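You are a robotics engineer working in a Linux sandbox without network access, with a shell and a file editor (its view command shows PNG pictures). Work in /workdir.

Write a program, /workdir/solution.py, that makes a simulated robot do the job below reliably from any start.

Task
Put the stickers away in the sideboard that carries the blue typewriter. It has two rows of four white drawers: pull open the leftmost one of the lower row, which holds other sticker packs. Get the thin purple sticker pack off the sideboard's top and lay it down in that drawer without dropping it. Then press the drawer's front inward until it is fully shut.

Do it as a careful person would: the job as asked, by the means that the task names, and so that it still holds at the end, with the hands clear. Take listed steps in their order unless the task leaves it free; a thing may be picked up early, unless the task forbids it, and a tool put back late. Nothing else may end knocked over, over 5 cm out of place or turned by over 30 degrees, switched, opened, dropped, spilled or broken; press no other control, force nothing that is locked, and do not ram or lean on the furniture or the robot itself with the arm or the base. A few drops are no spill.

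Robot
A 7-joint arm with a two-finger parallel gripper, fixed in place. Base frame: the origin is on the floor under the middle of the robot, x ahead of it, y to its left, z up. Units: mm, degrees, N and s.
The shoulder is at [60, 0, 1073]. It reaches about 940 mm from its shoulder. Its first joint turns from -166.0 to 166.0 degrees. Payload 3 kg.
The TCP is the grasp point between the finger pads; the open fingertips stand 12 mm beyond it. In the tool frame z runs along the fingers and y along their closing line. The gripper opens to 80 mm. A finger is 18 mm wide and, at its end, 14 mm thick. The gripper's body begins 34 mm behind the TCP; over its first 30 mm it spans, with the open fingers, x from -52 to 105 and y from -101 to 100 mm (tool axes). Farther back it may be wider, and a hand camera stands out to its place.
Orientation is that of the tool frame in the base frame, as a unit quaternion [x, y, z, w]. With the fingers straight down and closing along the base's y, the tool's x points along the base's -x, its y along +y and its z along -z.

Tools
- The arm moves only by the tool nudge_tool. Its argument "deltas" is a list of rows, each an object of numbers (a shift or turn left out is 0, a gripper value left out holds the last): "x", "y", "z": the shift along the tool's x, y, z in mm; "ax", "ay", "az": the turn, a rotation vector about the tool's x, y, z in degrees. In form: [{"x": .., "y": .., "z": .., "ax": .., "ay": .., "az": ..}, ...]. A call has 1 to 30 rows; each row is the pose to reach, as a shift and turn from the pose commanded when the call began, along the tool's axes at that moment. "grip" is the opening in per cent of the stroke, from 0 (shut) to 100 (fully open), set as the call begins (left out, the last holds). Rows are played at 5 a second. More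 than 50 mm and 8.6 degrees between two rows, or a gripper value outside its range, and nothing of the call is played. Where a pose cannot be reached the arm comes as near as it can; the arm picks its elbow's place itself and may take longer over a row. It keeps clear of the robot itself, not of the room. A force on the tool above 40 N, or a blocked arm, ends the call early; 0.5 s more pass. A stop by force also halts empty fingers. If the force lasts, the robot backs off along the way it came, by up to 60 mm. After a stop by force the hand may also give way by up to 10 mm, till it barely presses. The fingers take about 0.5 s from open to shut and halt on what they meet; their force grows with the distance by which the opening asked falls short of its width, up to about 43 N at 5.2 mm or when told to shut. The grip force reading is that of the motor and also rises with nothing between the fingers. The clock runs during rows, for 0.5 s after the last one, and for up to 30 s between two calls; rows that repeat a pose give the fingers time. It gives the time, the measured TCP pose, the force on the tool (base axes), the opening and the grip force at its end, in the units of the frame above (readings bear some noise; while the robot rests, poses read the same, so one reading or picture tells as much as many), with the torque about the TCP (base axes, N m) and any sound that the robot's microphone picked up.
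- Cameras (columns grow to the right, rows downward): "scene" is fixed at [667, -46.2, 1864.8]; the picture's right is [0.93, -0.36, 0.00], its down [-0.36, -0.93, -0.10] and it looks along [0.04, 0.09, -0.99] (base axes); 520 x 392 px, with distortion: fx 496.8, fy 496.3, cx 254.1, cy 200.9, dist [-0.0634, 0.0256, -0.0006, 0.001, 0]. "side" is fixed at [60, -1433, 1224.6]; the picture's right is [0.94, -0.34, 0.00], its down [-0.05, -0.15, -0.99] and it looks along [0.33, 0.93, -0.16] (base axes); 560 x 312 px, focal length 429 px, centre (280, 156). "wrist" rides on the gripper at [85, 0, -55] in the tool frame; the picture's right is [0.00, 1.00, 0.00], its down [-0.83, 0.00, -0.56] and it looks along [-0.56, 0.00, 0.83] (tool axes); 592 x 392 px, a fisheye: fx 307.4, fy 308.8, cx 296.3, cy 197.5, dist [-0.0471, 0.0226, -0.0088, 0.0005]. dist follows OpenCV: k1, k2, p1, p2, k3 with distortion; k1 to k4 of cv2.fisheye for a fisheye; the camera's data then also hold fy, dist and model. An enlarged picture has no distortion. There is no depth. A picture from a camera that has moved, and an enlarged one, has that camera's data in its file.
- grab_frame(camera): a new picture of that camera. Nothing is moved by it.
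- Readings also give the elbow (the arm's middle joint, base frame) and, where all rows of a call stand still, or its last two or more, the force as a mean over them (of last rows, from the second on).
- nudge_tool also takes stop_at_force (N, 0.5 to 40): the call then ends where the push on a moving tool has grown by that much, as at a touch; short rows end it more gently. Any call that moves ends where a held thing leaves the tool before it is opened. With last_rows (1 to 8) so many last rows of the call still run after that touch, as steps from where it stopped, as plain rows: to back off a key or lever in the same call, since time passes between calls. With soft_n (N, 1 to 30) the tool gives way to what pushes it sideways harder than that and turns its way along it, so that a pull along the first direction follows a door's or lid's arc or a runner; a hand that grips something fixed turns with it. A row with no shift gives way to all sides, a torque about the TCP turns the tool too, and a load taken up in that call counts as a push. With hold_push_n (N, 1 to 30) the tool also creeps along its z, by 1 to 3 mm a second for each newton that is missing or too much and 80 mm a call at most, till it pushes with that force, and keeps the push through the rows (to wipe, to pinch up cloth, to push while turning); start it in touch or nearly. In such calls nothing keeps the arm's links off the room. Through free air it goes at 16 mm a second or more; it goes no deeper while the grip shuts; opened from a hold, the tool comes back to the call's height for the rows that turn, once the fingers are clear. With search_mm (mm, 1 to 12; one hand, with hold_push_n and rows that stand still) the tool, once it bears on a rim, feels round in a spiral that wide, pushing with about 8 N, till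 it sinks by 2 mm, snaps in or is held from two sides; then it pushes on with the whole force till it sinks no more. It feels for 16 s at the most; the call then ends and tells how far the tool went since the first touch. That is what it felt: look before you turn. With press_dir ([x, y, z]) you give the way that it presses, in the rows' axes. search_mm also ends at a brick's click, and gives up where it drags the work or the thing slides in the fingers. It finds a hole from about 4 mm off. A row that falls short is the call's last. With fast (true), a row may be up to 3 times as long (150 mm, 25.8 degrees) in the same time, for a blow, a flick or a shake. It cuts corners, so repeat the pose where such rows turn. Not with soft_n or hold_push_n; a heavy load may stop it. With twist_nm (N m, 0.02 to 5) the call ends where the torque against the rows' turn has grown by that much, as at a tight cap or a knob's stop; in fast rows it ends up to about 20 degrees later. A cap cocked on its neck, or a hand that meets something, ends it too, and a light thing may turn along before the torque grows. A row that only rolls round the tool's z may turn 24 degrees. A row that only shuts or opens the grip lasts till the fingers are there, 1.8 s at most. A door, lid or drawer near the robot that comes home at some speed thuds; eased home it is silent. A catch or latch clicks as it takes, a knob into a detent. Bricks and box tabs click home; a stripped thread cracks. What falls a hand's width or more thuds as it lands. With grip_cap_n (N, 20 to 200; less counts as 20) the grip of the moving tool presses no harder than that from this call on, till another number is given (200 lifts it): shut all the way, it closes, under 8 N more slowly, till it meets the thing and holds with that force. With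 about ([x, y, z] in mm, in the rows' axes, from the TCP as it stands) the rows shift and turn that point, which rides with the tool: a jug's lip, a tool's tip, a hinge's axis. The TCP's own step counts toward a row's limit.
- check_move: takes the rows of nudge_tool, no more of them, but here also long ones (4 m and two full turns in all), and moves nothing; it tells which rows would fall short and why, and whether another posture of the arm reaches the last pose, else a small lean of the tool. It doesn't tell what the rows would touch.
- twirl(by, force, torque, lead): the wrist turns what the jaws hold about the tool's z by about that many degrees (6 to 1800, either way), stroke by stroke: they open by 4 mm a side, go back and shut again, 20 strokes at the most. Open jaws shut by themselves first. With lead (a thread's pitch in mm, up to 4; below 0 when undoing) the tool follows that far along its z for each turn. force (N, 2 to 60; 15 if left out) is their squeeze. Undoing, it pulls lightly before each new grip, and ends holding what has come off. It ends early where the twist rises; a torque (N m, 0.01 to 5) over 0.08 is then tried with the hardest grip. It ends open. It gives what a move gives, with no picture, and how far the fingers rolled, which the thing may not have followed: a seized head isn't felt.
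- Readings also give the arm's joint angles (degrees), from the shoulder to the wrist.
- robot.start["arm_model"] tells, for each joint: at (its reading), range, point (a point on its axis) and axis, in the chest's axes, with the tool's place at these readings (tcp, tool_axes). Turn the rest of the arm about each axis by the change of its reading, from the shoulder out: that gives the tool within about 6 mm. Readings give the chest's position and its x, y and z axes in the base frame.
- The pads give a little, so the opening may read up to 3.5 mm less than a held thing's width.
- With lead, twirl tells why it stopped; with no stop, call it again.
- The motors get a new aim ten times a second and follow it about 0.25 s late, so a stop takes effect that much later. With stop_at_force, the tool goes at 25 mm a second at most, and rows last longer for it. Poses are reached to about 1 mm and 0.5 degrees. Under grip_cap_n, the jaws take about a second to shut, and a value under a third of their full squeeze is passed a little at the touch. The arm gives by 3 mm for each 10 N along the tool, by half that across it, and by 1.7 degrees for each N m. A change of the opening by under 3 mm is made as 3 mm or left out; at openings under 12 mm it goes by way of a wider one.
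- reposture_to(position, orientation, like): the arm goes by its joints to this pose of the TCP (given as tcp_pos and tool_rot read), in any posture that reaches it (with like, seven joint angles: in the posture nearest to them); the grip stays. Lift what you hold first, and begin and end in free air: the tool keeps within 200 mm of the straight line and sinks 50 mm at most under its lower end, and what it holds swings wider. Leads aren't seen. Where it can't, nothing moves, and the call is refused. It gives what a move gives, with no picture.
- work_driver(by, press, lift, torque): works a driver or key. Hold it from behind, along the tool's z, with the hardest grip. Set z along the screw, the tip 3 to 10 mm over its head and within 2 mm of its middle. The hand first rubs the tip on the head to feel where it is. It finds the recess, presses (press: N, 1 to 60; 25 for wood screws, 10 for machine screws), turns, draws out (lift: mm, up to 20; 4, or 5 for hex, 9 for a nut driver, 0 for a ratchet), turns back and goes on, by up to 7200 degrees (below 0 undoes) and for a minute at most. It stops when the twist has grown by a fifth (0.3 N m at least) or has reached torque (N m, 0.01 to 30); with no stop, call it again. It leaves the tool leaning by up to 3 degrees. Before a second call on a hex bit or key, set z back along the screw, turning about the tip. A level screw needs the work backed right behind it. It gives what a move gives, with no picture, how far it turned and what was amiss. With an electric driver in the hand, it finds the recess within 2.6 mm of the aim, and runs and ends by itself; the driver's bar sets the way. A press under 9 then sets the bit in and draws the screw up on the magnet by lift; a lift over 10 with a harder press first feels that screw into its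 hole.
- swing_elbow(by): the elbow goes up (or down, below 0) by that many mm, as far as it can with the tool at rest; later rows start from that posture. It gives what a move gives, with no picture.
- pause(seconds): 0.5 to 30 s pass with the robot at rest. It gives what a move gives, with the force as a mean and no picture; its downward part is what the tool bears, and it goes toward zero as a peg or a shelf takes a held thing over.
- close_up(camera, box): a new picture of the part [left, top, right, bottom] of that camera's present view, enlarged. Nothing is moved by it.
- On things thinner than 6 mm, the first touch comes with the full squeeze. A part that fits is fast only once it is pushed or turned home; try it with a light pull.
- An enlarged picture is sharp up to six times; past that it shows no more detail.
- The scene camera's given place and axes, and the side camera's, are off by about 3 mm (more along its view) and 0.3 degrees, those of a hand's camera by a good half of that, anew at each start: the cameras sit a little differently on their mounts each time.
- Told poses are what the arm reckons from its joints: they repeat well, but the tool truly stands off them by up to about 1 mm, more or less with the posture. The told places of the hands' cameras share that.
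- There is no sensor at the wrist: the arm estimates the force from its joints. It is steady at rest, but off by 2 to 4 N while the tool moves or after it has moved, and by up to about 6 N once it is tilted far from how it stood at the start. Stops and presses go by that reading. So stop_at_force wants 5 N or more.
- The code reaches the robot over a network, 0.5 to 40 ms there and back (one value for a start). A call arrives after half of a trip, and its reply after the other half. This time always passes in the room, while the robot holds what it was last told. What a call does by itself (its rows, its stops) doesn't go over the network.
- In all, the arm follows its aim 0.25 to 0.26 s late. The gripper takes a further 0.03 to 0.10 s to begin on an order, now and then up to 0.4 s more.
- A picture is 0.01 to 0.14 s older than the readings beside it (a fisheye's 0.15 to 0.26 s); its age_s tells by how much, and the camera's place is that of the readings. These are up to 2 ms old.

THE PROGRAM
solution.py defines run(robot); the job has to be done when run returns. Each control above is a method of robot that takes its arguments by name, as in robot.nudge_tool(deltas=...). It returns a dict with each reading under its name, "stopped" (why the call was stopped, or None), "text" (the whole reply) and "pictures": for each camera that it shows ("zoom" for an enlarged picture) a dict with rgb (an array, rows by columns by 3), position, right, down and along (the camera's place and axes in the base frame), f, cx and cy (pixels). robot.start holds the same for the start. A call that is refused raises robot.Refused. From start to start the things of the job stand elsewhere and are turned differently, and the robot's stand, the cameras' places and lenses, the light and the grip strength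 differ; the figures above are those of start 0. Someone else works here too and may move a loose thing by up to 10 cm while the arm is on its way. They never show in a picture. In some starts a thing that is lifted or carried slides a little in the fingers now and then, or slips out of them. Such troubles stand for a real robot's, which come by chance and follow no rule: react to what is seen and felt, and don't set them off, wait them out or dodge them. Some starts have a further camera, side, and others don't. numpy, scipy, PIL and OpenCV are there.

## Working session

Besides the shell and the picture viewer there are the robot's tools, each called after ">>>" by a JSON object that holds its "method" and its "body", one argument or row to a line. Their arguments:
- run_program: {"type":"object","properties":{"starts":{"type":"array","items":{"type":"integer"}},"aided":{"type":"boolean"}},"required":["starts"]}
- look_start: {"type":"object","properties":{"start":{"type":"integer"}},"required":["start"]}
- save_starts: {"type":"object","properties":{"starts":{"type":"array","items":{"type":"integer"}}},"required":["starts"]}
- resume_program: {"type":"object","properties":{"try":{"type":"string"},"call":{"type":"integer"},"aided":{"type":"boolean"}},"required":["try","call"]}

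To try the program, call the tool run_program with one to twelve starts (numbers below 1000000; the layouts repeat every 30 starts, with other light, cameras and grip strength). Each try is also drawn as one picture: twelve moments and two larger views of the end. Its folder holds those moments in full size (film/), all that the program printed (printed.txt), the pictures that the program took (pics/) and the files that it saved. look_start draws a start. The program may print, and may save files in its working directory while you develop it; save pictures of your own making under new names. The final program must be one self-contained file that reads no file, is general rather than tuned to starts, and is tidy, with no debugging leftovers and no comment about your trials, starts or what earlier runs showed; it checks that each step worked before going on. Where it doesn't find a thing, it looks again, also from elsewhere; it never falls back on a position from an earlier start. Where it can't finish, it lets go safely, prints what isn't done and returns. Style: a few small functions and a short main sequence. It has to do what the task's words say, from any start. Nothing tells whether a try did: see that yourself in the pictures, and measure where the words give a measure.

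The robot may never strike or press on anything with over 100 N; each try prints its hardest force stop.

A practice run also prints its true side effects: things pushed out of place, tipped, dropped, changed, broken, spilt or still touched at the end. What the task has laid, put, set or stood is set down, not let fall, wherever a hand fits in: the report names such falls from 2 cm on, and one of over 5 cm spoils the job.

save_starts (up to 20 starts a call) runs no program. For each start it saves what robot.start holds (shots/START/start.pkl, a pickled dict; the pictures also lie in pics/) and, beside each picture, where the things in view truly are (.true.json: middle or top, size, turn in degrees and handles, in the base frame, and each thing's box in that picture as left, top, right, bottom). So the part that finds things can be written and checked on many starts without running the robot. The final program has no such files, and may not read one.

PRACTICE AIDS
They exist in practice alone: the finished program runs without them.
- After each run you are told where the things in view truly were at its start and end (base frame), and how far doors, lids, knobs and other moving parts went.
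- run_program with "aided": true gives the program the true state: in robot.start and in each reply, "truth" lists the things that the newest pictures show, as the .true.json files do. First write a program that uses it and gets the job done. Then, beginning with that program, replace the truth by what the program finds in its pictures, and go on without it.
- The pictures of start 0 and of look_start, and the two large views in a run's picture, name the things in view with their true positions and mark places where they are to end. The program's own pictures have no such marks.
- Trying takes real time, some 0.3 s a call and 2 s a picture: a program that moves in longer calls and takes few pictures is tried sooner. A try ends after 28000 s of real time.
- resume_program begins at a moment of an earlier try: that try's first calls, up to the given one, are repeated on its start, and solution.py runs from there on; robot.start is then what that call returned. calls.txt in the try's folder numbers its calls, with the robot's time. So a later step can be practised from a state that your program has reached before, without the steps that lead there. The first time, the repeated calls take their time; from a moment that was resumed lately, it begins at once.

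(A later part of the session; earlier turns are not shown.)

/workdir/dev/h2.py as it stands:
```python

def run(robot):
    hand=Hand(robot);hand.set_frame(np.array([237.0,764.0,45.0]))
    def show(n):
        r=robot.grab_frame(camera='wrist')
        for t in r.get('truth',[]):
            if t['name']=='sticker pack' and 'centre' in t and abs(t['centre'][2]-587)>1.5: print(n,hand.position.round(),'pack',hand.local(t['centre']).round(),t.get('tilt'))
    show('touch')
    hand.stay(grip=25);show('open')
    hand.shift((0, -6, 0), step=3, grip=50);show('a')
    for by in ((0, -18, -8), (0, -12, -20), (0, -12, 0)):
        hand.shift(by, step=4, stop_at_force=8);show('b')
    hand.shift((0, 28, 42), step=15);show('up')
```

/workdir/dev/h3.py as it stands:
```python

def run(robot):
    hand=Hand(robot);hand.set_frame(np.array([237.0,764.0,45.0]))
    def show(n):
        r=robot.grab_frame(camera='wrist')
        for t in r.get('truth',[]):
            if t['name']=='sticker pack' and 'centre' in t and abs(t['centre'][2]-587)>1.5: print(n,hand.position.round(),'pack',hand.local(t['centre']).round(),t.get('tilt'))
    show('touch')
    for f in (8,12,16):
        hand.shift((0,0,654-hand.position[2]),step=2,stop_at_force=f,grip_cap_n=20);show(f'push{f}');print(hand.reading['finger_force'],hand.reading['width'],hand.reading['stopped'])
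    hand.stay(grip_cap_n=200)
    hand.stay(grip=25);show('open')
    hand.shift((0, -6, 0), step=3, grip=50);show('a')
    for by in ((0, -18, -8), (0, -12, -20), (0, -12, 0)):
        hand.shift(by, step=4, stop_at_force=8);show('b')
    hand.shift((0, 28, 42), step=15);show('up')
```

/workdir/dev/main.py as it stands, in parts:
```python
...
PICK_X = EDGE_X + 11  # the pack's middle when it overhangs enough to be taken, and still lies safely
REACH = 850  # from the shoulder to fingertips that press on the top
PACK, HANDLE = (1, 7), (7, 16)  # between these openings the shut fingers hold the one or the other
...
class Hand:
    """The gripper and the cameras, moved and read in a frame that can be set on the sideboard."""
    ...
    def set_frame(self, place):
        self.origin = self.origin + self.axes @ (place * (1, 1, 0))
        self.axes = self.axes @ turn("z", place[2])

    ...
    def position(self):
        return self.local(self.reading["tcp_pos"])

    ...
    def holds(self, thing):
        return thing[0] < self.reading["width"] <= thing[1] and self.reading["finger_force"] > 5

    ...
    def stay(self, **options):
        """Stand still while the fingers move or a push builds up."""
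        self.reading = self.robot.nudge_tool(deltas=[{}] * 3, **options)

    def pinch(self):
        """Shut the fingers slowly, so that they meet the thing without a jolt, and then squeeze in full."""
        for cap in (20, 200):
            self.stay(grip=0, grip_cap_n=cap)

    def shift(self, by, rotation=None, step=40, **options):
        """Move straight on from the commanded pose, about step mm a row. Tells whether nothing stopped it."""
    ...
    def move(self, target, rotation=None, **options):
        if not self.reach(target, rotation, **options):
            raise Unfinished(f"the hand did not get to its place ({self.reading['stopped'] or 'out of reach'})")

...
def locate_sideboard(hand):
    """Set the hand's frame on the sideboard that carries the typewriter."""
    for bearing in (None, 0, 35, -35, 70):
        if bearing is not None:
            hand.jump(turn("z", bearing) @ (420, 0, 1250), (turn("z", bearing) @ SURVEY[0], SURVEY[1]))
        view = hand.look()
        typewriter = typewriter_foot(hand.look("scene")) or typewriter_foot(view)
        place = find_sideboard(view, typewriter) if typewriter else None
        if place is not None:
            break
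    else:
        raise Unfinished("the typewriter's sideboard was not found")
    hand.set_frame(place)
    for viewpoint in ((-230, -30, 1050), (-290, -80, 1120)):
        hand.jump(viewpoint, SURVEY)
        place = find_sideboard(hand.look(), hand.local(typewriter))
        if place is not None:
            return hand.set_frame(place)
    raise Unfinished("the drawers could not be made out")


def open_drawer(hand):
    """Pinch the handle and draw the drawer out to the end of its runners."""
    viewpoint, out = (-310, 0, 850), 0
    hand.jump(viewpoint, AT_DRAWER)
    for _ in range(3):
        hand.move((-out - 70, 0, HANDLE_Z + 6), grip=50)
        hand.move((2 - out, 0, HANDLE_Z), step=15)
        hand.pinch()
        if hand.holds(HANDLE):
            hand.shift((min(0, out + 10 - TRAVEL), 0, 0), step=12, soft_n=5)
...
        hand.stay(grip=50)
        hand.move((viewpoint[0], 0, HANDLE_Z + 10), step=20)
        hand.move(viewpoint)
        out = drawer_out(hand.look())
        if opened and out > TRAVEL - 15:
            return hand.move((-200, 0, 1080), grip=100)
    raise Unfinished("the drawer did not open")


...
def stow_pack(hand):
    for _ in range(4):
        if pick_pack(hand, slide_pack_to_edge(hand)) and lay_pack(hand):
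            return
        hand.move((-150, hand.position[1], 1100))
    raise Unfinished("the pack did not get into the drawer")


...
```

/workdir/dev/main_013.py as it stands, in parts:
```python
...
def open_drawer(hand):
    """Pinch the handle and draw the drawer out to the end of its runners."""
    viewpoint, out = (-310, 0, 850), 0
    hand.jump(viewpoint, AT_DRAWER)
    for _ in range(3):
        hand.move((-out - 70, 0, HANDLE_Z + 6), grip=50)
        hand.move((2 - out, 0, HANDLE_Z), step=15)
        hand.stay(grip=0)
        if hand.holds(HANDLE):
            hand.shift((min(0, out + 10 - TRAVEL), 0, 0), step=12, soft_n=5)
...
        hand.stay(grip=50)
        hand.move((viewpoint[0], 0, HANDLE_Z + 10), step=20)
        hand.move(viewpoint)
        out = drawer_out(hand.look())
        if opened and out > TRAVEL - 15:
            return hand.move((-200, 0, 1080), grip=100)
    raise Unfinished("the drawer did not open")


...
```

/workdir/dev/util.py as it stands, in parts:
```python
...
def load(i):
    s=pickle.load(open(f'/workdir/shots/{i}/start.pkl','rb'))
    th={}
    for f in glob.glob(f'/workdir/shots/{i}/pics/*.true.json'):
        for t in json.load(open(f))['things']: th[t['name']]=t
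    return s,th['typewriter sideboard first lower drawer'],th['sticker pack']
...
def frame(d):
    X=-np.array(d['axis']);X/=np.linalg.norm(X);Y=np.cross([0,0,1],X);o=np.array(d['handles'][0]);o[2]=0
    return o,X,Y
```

>>> {"method": "resume_program", "body": {
  "try": "020_start34",
  "call": 59,
  "aided": true
}}

```text
start 34: the program ran to its end; ended at 130 s after 20 calls; force stops 0; side effects: none; picture: runs/022_start34/film.png
truly, at the start (base frame, mm): typewriter sideboard first lower drawer middle [344.0, 872.0, 635.0], slid to 0.0 (shut 0.0, open 260.0); sticker pack middle [500.0, 716.0, 952.0], turned 40.0 degrees
truly, at the end (base frame, mm): typewriter sideboard first lower drawer middle [160.0, 688.0, 635.0], slid to 260.0 (shut 0.0, open 260.0); sticker pack middle [148.0, 767.0, 592.0], turned 129.0 degrees; typewriter sideboard first lower drawer top [189.0, 716.0, 584.0], turned -45.0 degrees; sticker pack middle [180.0, 710.0, 587.0], turned -44.0 degrees; sticker pack middle [109.0, 778.0, 587.0], turned -46.0 degrees; sticker pack middle [250.0, 640.0, 587.0], turned -43.0 degrees; typewriter sideboard first upper drawer middle [344.0, 872.0, 813.0], slid to 0.0 (shut 0.0, open 260.0); space bar middle [269.0, 849.0, 984.0], slid to -0.0 (shut 0.0, open 8.0); letter b key middle [291.0, 855.0, 992.0], slid to -0.0 (shut 0.0, open 9.0); letter v key middle [275.0, 871.0, 992.0], slid to -0.0 (shut 0.0, open 9.0); letter n key middle [307.0, 839.0, 992.0], slid to -0.0 (shut 0.0, open 9.0); letter c key middle [259.0, 887.0, 992.0], slid to -0.0 (shut 0.0, open 9.0); letter m key middle [323.0, 823.0, 992.0], slid to -0.0 (shut 0.0, open 9.0); stencils box middle [394.0, 921.0, 440.0], turned -46.0 degrees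; letter x key middle [243.0, 902.0, 992.0], slid to -0.0 (shut 0.0, open 9.0); letter z key middle [227.0, 918.0, 992.0], slid to -0.0 (shut 0.0, open 9.0)
truly, parts that move: typewriter sideboard first lower drawer slides from 0 (shut) to 260 (open) mm: 0 at the start, 0 to 260 on the way, 260 at the end; typewriter sideboard first upper drawer slides from 0 (shut) to 260 (open) mm: 0 at the start, 0 to 0 on the way, 0 at the end; space bar slides from 0 (shut) to 8 (open) mm: -0 at the start, -0 to -0 on the way, -0 at the end; letter v key slides from 0 (shut) to 9 (open) mm: -0 at the start, -0 to -0 on the way, -0 at the end; letter b key slides from 0 (shut) to 9 (open) mm: -0 at the start, -0 to -0 on the way, -0 at the end; letter c key slides from 0 (shut) to 9 (open) mm: -0 at the start, -0 to -0 on the way, -0 at the end; letter n key slides from 0 (shut) to 9 (open) mm: -0 at the start, -0 to -0 on the way, -0 at the end; letter x key slides from 0 (shut) to 9 (open) mm: -0 at the start, -0 to -0 on the way, -0 at the end
touch [-76.  47. 673.] pack [-64.  56. 650.] 67
push8 [-76.  47. 672.] pack [-65.  57. 649.] 67
19.6 5.0 stopped in row 5: the force on the tool changed by as much as was asked; the commanded pose now lies on the row's line, as far along as the tool got
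push12 [-72.  46. 670.] pack [-63.  56. 647.] 67
19.1 5.0 stopped in row 8: the force on the tool changed by as much as was asked; the commanded pose now lies on the row's line, as far along as the tool got
push16 [-68.  47. 661.] pack [-62.  58. 639.] 63
21.2 5.6 None
open [-68.  48. 663.] pack [-61.  59. 626.] 61
a [-72.  41. 654.] pack [-61.  65. 592.] 0
b [-73.  23. 646.] pack [-61.  65. 592.] 0
b [-72.  10. 626.] pack [-61.  65. 592.] 0
b [-72.  -2. 626.] pack [-61.  65. 592.] 0
up [-72.  26. 667.] pack [-61.  65. 592.] 0
```

```bash
cd /workdir/dev; python - <<'E'
s=open('h2.py').read()
s=s.replace("    hand.stay(grip=25);show('open')\n","""    t=hand.reading['clock']
    hand.shift((0,0,min(0,654-hand.position[2])),step=4,stop_at_force=8,grip=18,grip_cap_n=20);show('sink');print(hand.reading['clock']-t,hand.reading['finger_force'],hand.reading['width'],hand.reading['stopped'])
    hand.stay(grip=25,grip_cap_n=200);show('open')
""")
open('h3.py','w').write(s)
E
cat main.py h3.py > ../solution.py
```

```text
(no output)
```

>>> {"method": "resume_program", "body": {
  "try": "020_start34",
  "call": 59,
  "aided": true
}}

```text
start 34: the program ran to its end; ended at 123 s after 15 calls; force stops 0; side effects: none; picture: runs/023_start34/film.png
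truly, at the start (base frame, mm): typewriter sideboard first lower drawer middle [344.0, 872.0, 635.0], slid to 0.0 (shut 0.0, open 260.0); sticker pack middle [500.0, 716.0, 952.0], turned 40.0 degrees
truly, at the end (base frame, mm): typewriter sideboard first lower drawer middle [160.0, 688.0, 635.0], slid to 260.0 (shut 0.0, open 260.0); sticker pack middle [143.0, 778.0, 592.0], turned 120.0 degrees; typewriter sideboard first lower drawer top [189.0, 716.0, 584.0], turned -45.0 degrees; sticker pack middle [180.0, 710.0, 587.0], turned -44.0 degrees; sticker pack middle [111.0, 778.0, 587.0], turned -46.0 degrees; sticker pack middle [250.0, 640.0, 587.0], turned -43.0 degrees; typewriter sideboard first upper drawer middle [344.0, 872.0, 813.0], slid to 0.0 (shut 0.0, open 260.0); space bar middle [269.0, 849.0, 984.0], slid to -0.0 (shut 0.0, open 8.0); letter b key middle [291.0, 855.0, 992.0], slid to -0.0 (shut 0.0, open 9.0); letter v key middle [275.0, 871.0, 992.0], slid to -0.0 (shut 0.0, open 9.0); letter n key middle [307.0, 839.0, 992.0], slid to -0.0 (shut 0.0, open 9.0); letter c key middle [259.0, 887.0, 992.0], slid to -0.0 (shut 0.0, open 9.0); letter m key middle [323.0, 823.0, 992.0], slid to -0.0 (shut 0.0, open 9.0); letter x key middle [243.0, 902.0, 992.0], slid to -0.0 (shut 0.0, open 9.0); stencils box middle [394.0, 921.0, 440.0], turned -46.0 degrees; letter z key middle [227.0, 918.0, 992.0], slid to -0.0 (shut 0.0, open 9.0)
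truly, parts that move: typewriter sideboard first lower drawer slides from 0 (shut) to 260 (open) mm: 0 at the start, 0 to 260 on the way, 260 at the end; typewriter sideboard first upper drawer slides from 0 (shut) to 260 (open) mm: 0 at the start, 0 to 0 on the way, 0 at the end; space bar slides from 0 (shut) to 8 (open) mm: -0 at the start, -0 to -0 on the way, -0 at the end; letter v key slides from 0 (shut) to 9 (open) mm: -0 at the start, -0 to -0 on the way, -0 at the end; letter b key slides from 0 (shut) to 9 (open) mm: -0 at the start, -0 to -0 on the way, -0 at the end; letter c key slides from 0 (shut) to 9 (open) mm: -0 at the start, -0 to -0 on the way, -0 at the end; letter n key slides from 0 (shut) to 9 (open) mm: -0 at the start, -0 to -0 on the way, -0 at the end; letter x key slides from 0 (shut) to 9 (open) mm: -0 at the start, -0 to -0 on the way, -0 at the end
touch [-76.  47. 673.] pack [-64.  56. 650.] 67
sink [-77.  47. 654.] pack [-57.  76. 592.] 0
2.0 0.1 15.0 None
open [-77.  47. 654.] pack [-57.  76. 592.] 0
a [-77.  41. 654.] pack [-57.  76. 592.] 0
b [-76.  23. 646.] pack [-57.  76. 592.] 0
b [-76.  11. 626.] pack [-57.  76. 592.] 0
b [-77.  -1. 626.] pack [-57.  76. 592.] 0
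up [-77.  27. 668.] pack [-57.  76. 592.] 0
```

```bash
cd /workdir/dev; FR=$(python -c "
from util import *
s,d,p=load(33);o,X,Y=frame(d);print(f'{o[0]},{o[1]},{np.degrees(np.arctan2(X[1],X[0]))}')"); python - "$FR" <<'E'
import sys,re
s=open('h2.py').read()
s=re.sub(r'np.array\(\[.*?\]\)','np.array(['+sys.argv[1]+'])',s,1)
s=s.replace("    hand.stay(grip=25);show('open')\n","""    hand.stay(grip=25);show('open')
    hand.shift((0,0,min(0,654-hand.position[2])),step=4);show('sink')
""")
s=s.replace("def run(robot):\n","""def run(robot):
    if robot.start['width']>20:
        hand=Hand(robot)
        def st(**k):
            t=hand.reading['clock'];hand.stay(**k);print(k,round(hand.reading['clock']-t,1),hand.reading['width'],hand.reading['finger_force'])
        st(grip=0,grip_cap_n=20);st(grip=0,grip_cap_n=200);st(grip=0);st(grip=50)
        st(grip=8,grip_cap_n=20);st(grip=0,grip_cap_n=200);st(grip=50)
        st(grip=18,grip_cap_n=200);st(grip=0);st(grip=50)
        st(grip=0,grip_cap_n=20);st(grip_cap_n=200);st(grip=5);st(grip=50)
        return
""")
open('h3.py','w').write(s)
E
cat main.py h3.py > ../solution.py; sed -n 90,92p ../runs/018_start33/calls.txt
```

```text
90 158.5 s nudge_tool
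91 159.6 s nudge_tool
92 160.9 s nudge_tool<stdin>:3: DeprecationWarning: 'count' is passed as positional argument
```

>>> {"method": "resume_program", "body": {
  "try": "018_start33",
  "call": 91,
  "aided": true
}}

```text
start 33: the program ran to its end; ended at 171 s after 15 calls; force stops 0; side effects: none; picture: runs/024_start33/film.png
truly, at the start (base frame, mm): typewriter sideboard first lower drawer middle [860.0, 373.0, 635.0], slid to 0.0 (shut 0.0, open 260.0); sticker pack middle [860.0, -25.0, 952.0], turned -5.0 degrees
truly, at the end (base frame, mm): typewriter sideboard first lower drawer middle [600.0, 373.0, 635.0], slid to 260.0 (shut 0.0, open 260.0); sticker pack middle [640.0, 448.0, 592.0], turned 90.0 degrees; typewriter sideboard first lower drawer top [640.0, 373.0, 584.0], turned -90.0 degrees; sticker pack middle [629.0, 375.0, 587.0], turned -89.0 degrees; sticker pack middle [629.0, 471.0, 587.0], turned -91.0 degrees; sticker pack middle [629.0, 275.0, 587.0], turned -88.0 degrees; typewriter sideboard first upper drawer middle [860.0, 373.0, 813.0], slid to 0.0 (shut 0.0, open 260.0); space bar middle [791.0, 410.0, 984.0], slid to -0.0 (shut 0.0, open 8.0); letter b key middle [810.0, 399.0, 992.0], slid to -0.0 (shut 0.0, open 9.0); letter n key middle [810.0, 376.0, 992.0], slid to -0.0 (shut 0.0, open 9.0); letter v key middle [810.0, 421.0, 992.0], slid to -0.0 (shut 0.0, open 9.0); letter m key middle [810.0, 354.0, 992.0], slid to -0.0 (shut 0.0, open 9.0); letter c key middle [810.0, 444.0, 992.0], slid to -0.0 (shut 0.0, open 9.0); stencils box middle [930.0, 373.0, 440.0], turned -91.0 degrees; letter x key middle [810.0, 466.0, 992.0], slid to -0.0 (shut 0.0, open 9.0); letter z key middle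 [810.0, 489.0, 992.0], slid to -0.0 (shut 0.0, open 9.0)
truly, parts that move: typewriter sideboard first lower drawer slides from 0 (shut) to 260 (open) mm: 0 at the start, 0 to 260 on the way, 260 at the end; space bar slides from 0 (shut) to 8 (open) mm: -0 at the start, -0 to -0 on the way, -0 at the end; letter m key slides from 0 (shut) to 9 (open) mm: -0 at the start, -0 to -0 on the way, -0 at the end; letter n key slides from 0 (shut) to 9 (open) mm: -0 at the start, -0 to -0 on the way, -0 at the end; letter b key slides from 0 (shut) to 9 (open) mm: -0 at the start, -0 to -0 on the way, -0 at the end; letter v key slides from 0 (shut) to 9 (open) mm: -0 at the start, -0 to -0 on the way, -0 at the end; letter c key slides from 0 (shut) to 9 (open) mm: -0 at the start, -0 to -0 on the way, -0 at the end; letter k key slides from 0 (shut) to 9 (open) mm: -0 at the start, -0 to -0 on the way, -0 at the end
touch [-76.  46. 668.] pack [-70.  56. 640.] 67
open [-77.  46. 668.] pack [-68.  57. 626.] 64
sink [-77.  46. 654.] pack [-68.  75. 592.] 0
a [-77.  40. 654.] pack [-68.  75. 592.] 0
b [-77.  22. 646.] pack [-68.  75. 592.] 0
b [-77.  10. 626.] pack [-68.  75. 592.] 0
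b [-77.  -2. 626.] pack [-68.  75. 592.] 0
up [-77.  26. 668.] pack [-68.  75. 592.] 0
```

>>> {"method": "resume_program", "body": {
  "try": "020_start34",
  "call": 9
}}

```text
start 34: the program ran to its end; ended at 38 s after 14 calls; force stops 0; side effects: none; picture: runs/025_start34/film.png
truly, at the start (base frame, mm): typewriter sideboard first lower drawer middle [344.0, 872.0, 635.0], slid to 0.0 (shut 0.0, open 260.0); sticker pack middle [500.0, 716.0, 952.0], turned 40.0 degrees
truly, at the end (base frame, mm): typewriter sideboard first lower drawer middle [344.0, 872.0, 635.0], slid to 0.2 (shut 0.0, open 260.0); sticker pack middle [500.0, 716.0, 952.0], turned 40.0 degrees; typewriter sideboard first upper drawer middle [344.0, 872.0, 813.0], slid to 0.0 (shut 0.0, open 260.0); space bar middle [269.0, 849.0, 984.0], slid to -0.0 (shut 0.0, open 8.0); stencils box middle [394.0, 921.0, 440.0], turned -46.0 degrees; letter n key middle [307.0, 839.0, 992.0], slid to -0.0 (shut 0.0, open 9.0); letter m key middle [323.0, 823.0, 992.0], slid to -0.0 (shut 0.0, open 9.0); letter b key middle [291.0, 855.0, 992.0], slid to -0.0 (shut 0.0, open 9.0); letter v key middle [275.0, 871.0, 992.0], slid to -0.0 (shut 0.0, open 9.0); letter c key middle [259.0, 887.0, 992.0], slid to -0.0 (shut 0.0, open 9.0); letter x key middle [243.0, 902.0, 992.0], slid to -0.0 (shut 0.0, open 9.0); letter j key middle [330.0, 846.0, 1001.0], slid to -0.0 (shut 0.0, open 9.0); letter h key middle [314.0, 862.0, 1001.0], slid to -0.0 (shut 0.0, open 9.0); letter k key middle [345.0, 830.0, 1001.0], slid to -0.0 (shut 0.0, open 9.0); letter g key middle [298.0, 878.0, 1001.0], slid to -0.0 (shut 0.0, open 9.0); letter z key middle [227.0, 918.0, 992.0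], slid to -0.0 (shut 0.0, open 9.0)
truly, parts that move: typewriter sideboard first lower drawer slides from 0 (shut) to 260 (open) mm: 0 at the start, 0 to 0.2 on the way, 0.2 at the end; space bar slides from 0 (shut) to 8 (open) mm: -0 at the start, -0 to -0 on the way, -0 at the end; letter m key slides from 0 (shut) to 9 (open) mm: -0 at the start, -0 to -0 on the way, -0 at the end; letter n key slides from 0 (shut) to 9 (open) mm: -0 at the start, -0 to -0 on the way, -0 at the end; letter b key slides from 0 (shut) to 9 (open) mm: -0 at the start, -0 to -0 on the way, -0 at the end; letter v key slides from 0 (shut) to 9 (open) mm: -0 at the start, -0 to -0 on the way, -0 at the end; letter c key slides from 0 (shut) to 9 (open) mm: -0 at the start, -0 to -0 on the way, -0 at the end; letter k key slides from 0 (shut) to 9 (open) mm: -0 at the start, -0 to -0 on the way, -0 at the end
{'grip': 0, 'grip_cap_n': 20} 2.9 11.8 20.2
{'grip': 0, 'grip_cap_n': 200} 1.1 11.8 19.6
{'grip': 0} 1.2 11.8 19.7
{'grip': 50} 2.0 39.8 0.2
{'grip': 8, 'grip_cap_n': 20} 2.9 11.8 19.5
{'grip': 0, 'grip_cap_n': 200} 1.1 11.8 20.3
{'grip': 50} 3.0 39.8 0.0
{'grip': 18, 'grip_cap_n': 200} 1.5 14.8 0.0
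{'grip': 0} 1.5 11.6 31.9
{'grip': 50} 1.3 39.6 0.2
{'grip': 0, 'grip_cap_n': 20} 2.1 11.8 19.6
{'grip_cap_n': 200} 1.2 11.8 19.7
{'grip': 5} 1.1 11.8 19.1
{'grip': 50} 1.3 39.8 0.0
```

```bash
cd /workdir/dev; python - <<'E'
s=open('main.py').read()
s=s.replace('''    def pinch(self):
        """Shut the fingers slowly, so that they meet the thing without a jolt, and then squeeze in full."""
        for cap in (20, 200):
            self.stay(grip=0, grip_cap_n=cap)

''','')
s=s.replace('''        hand.pinch()
        hand.shift((0, 0, 20), step=8)''','''        hand.stay(grip=0)
        hand.shift((0, 0, 20), step=8)''')
s=s.replace('''    for _ in range(3):
        hand.move((-out - 70''','''    for squeeze in (20, 200, 200):  # capped jaws shut without a jolt; the full squeeze is for a handle that slips
        hand.move((-out - 70''')
s=s.replace('''        hand.pinch()
''','''        hand.stay(grip=0, grip_cap_n=squeeze)
''')
s=s.replace('''and hand.holds(HANDLE)
        hand.stay(grip=50)
''','''and hand.holds(HANDLE)
        hand.stay(grip=50, grip_cap_n=200)
''')
open('main.py','w').write(s)
E
awk 'length>120' main.py; sed -n '/^def open_drawer/,$p' main.py
```

```text
def open_drawer(hand):
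    """Pinch the handle and draw the drawer out to the end of its runners."""
    viewpoint, out = (-310, 0, 850), 0
    hand.jump(viewpoint, AT_DRAWER)
    for squeeze in (20, 200, 200):  # capped jaws shut without a jolt; the full squeeze is for a handle that slips
        hand.move((-out - 70, 0, HANDLE_Z + 6), grip=50)
        hand.move((2 - out, 0, HANDLE_Z), step=15)
        hand.stay(grip=0, grip_cap_n=squeeze)
        if hand.holds(HANDLE):
            hand.shift((min(0, out + 10 - TRAVEL), 0, 0), step=12, soft_n=5)
        opened = hand.holds(HANDLE) and hand.press_on(2 - TRAVEL, -1) and hand.holds(HANDLE)
        hand.stay(grip=50, grip_cap_n=200)
        hand.move((viewpoint[0], 0, HANDLE_Z + 10), step=20)
        hand.move(viewpoint)
        out = drawer_out(hand.look())
        if opened and out > TRAVEL - 15:
            return hand.move((-200, 0, 1080), grip=100)
    raise Unfinished("the drawer did not open")


def pick_y(hand):
    """Where along the edge the level hand has room to take the pack."""
    return hand.shoulder[1] - 220


def locate_pack(hand, guess):
    """Look down on the top, first over the guess and then all along it. Gives the pack's place and the picture."""
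    sweep = [(x, y) for x in (60, 150) for y in (-280, -500, -720)]
    for x, y in ([] if guess is None else [guess[:2]]) + sweep:
        hand.reach((min(x - 55, 70), min(y, -280), 1115), ON_PACK[0], grip=100)
        picture = hand.look()
        pack = find_pack(picture)
        if pack is not None:
            return pack, picture
    raise Unfinished("the pack is not to be seen on the top")


def press_point(hand, pack, picture):
    """Where to press: behind the pack's middle, unless the typewriter is in the way or the arm is too short."""
    point = pack[:2] + (22, 0)
    typewriter = find_typewriter(picture, (EDGE_X, pack[1]), (pack[0] + 40, 400))
    if typewriter is not None:
        point[1] = min(point[1], typewriter[:, 1].min() - 122)
    arm = point - hand.shoulder[:2]
    point -= arm * max(0, 1 - REACH / np.linalg.norm(arm))
    axes = turn("z", pack[2])[:2, :2]
    return pack[:2] + axes @ np.clip((point - pack[:2]) @ axes, (-28, -48), (28, 48))


def drag_pack(hand, pack, point, sure):
    """Press on the pack and slide it toward the edge, squaring it up. Gives the place where it should then lie.

    Unless its place is sure, it is left alone where the picture at the touch does not show it under the fingers.
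    """
    twist = np.clip(-skew(pack), -25, 25)
    offset = point - pack[:2]
    straight = abs(twist) < 12 and offset[0] > 15 and abs(offset[1]) < 15
    goal = np.array([PICK_X if straight else EDGE_X + 65, pick_y(hand), pack[2] + twist])
    lean = np.clip((np.linalg.norm(point - hand.shoulder[:2]) - REACH) / 6, 0, 7)  # a flatter hand reaches farther
    rotation = turn("z", -max(twist, 0)) @ ON_PACK[0] @ turn("y", lean)
    hand.move((*point, PACK_Z + 55), rotation, grip=50 if abs(offset[1]) < 20 else 0)
    hand.move((*point, PACK_Z + 24), step=15)
    touched = hand.touch_down(TOP_Z + 8)
    seen, score = refine(hand.look(), PURPLE, pack_marks(PACK_Z), pack, 0.7)
    if touched and (sure or score > 0.2 and apart(seen, pack) < 9):
        push = {"hold_push_n": 7, "press_dir": (-hand.rotation[2]).tolist()}
        hand.stay(**push)
        end = goal * (1, 1, 0) + turn("z", twist) @ (hand.position - (pack if sure else seen) * (1, 1, 0))
        hand.shift(end - hand.position, turn("z", twist) @ rotation, step=8, **push)
    else:
        goal = pack
    hand.shift((0, 0, 40), step=15)
    return goal


def slide_pack_to_edge(hand):
    """Bring the pack to overhang the edge, lying square to it. Gives its place."""
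    guess, before = find_pack(hand.look("scene")), None
    hand.jump((0, pick_y(hand) + 100, 1130), ON_PACK)
    for _ in range(10):
        pack, picture = locate_pack(hand, guess)
        if pack[0] < PICK_X + 5 and abs(pack[1] - pick_y(hand)) < 40 and abs(skew(pack)) < 7:
            return pack
        sure = before is not None and apart(pack, before) < 4
        guess, before = drag_pack(hand, pack, press_point(hand, pack, picture), sure), pack
    raise Unfinished("the pack could not be slid to the edge")


def pick_pack(hand, pack):
    """Take the overhanging pack by its faces. Tells whether it is held."""
    y, z = pack[1], TOP_Z + 3
    hand.jump((-70, y, 1020), AT_EDGE)
    seen = find_pack(hand.look())
    if seen is None or apart(seen, pack) < 25:  # glare may hide the pack from this low view
        hand.move((-45, y, z), grip=40)
        hand.move((pack[0] - 28, y, z), step=8)
        hand.stay(grip=0)
        hand.shift((0, 0, 20), step=8)
        hand.move((-110, y, 1010), step=25)
    return hand.holds(PACK)


def put_back(hand):
    """Lay the held pack on the top again, the way it was taken."""
    x, y, z = PICK_X - 28, pick_y(hand), TOP_Z + 3
    hand.move((-130, hand.position[1], 1000))
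    hand.jump((-110, y, 1010), AT_EDGE)
    hand.move((x, y, z + 20), step=25)
    hand.move((x, y, z), step=8)
    hand.stay(grip=40)
    hand.move((-70, y, z), step=15)


def set_down(hand):
    """Stand the leaning pack on its edge, then ease the lower finger away from under it until it lies flat."""
    hand.touch_down(DRAWER_FLOOR_Z + 45)
    hand.stay(grip=25)
    hand.shift((0, -6, 0), step=3, grip=50)
    for by in ((0, -18, -8), (0, -12, -20), (0, -12, 0)):
        hand.shift(by, step=4, stop_at_force=8)
    hand.shift((0, 28, 42), step=15)


def pack_in_drawer(hand):
    """Look for the pack in the drawer, from several places since sunlight may wash its colour out."""
    for viewpoint, camera in (((-130, 0, 900), "wrist"), ((-108, 30, 790), "wrist"), ((-240, -100, 1000), "scene")):
        hand.reach(viewpoint, grip=100)
        if find_pack(hand.look(camera), (-230, -160), (330, 320), DRAWER_FLOOR_Z + 9) is not None:
            return True
    return False


def lay_pack(hand):
    """Carry the pack into the open drawer and lay it down. Tells whether it was felt or seen to get there."""
    hand.jump((-130, 45, 960), LAYING)
    way = [(-108, 45, 880), (-108, 45, 760), (-78, 45, 712)]  # slants between the upper handle and the drawer's front
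    laid = all(hand.holds(PACK) and hand.reach(point, step=10, stop_at_force=12) for point in way) and hand.holds(PACK)
    if laid:
        set_down(hand)
    for x, _, z in way[::-1]:
        if z > hand.position[2]:
            hand.move((x, 30, z), step=20)
    if hand.holds(PACK):
        put_back(hand)
        return False
    seen = pack_in_drawer(hand)
    if laid and not seen:
        print("The pack was let go on the drawer's floor, but the pictures do not confirm that it lies flat.")
    return laid or seen


def shut_drawer(hand):
    """Press the front home with shut fingers, above the handle, and draw straight back."""
    z, home = HANDLE_Z + 36, FRONT_X - 14.5
    hand.move((-200, 0, 950))
    hand.jump((-300, 0, 870), AT_DRAWER)
    hand.move((-300, 0, z), grip=0)
    hand.move((-260, 0, z), step=20)
    hand.shift((home - 12 - hand.position[0], 0, 0), step=10)
    shut = hand.press_on(home, 1)
    hand.shift((-120, 0, 0), step=25)
    if not shut:
        raise Unfinished("the drawer did not shut")


def stow_pack(hand):
    for _ in range(4):
        if pick_pack(hand, slide_pack_to_edge(hand)) and lay_pack(hand):
            return
        hand.move((-150, hand.position[1], 1100))
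    raise Unfinished("the pack did not get into the drawer")


def let_go(hand):
    """After a failure: set a held pack down or free the handle, and draw back."""
    try:
        if hand.holds(PACK):
            put_back(hand)
        elif hand.holds(HANDLE):
            hand.stay(grip=50)
        hand.shift(-50 * hand.rotation[:, 2], step=10, stop_at_force=10)
    except (Unfinished, hand.robot.Refused) as trouble:
        print("The hand could not be brought clear:", trouble)


def run(robot):
    hand = Hand(robot)
    steps = [locate_sideboard, open_drawer, stow_pack, shut_drawer]
    try:
        while steps:
            steps[0](hand)
            steps.pop(0)
    except (Unfinished, robot.Refused) as trouble:
        let_go(hand)
        print(f"Stopped because {trouble}. Not done:", ", ".join(step.__name__.replace("_", " ") for step in steps))
```

```bash
cd /workdir/dev; python - <<'E'
s=open('main.py').read()
s=s.replace('''            return hand.move((-200, 0, 1080), grip=100)
''','''            hand.move((-200, 0, 1080), grip=100)
            return
''')
s=s.replace('''            return hand.set_frame(place)
''','''            hand.set_frame(place)
            return
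''')
s=s.replace('''def stow_pack(hand):
''','''def stow_pack(hand):
    """Get the pack off the top and into the drawer, starting over when it is missed, lost or put back."""
''')
s=s.replace('''REACH = 850''','''GRIP_OFFSET = 28  # from the TCP to the middle of the held pack
REACH = 850''')
s=s.replace('pack[0] - 28','pack[0] - GRIP_OFFSET').replace('PICK_X - 28','PICK_X - GRIP_OFFSET')
open('main.py','w').write(s)
E
awk 'length>120' main.py; python -m pyflakes main.py 2>&1 | head; python -c "import main"; cp main.py ../solution.py; wc -l ../solution.py; grep -n "open(\|truth\|log.txt" ../solution.py
```

```text
python3.13: No module named pyflakes
491 ../solution.py
```

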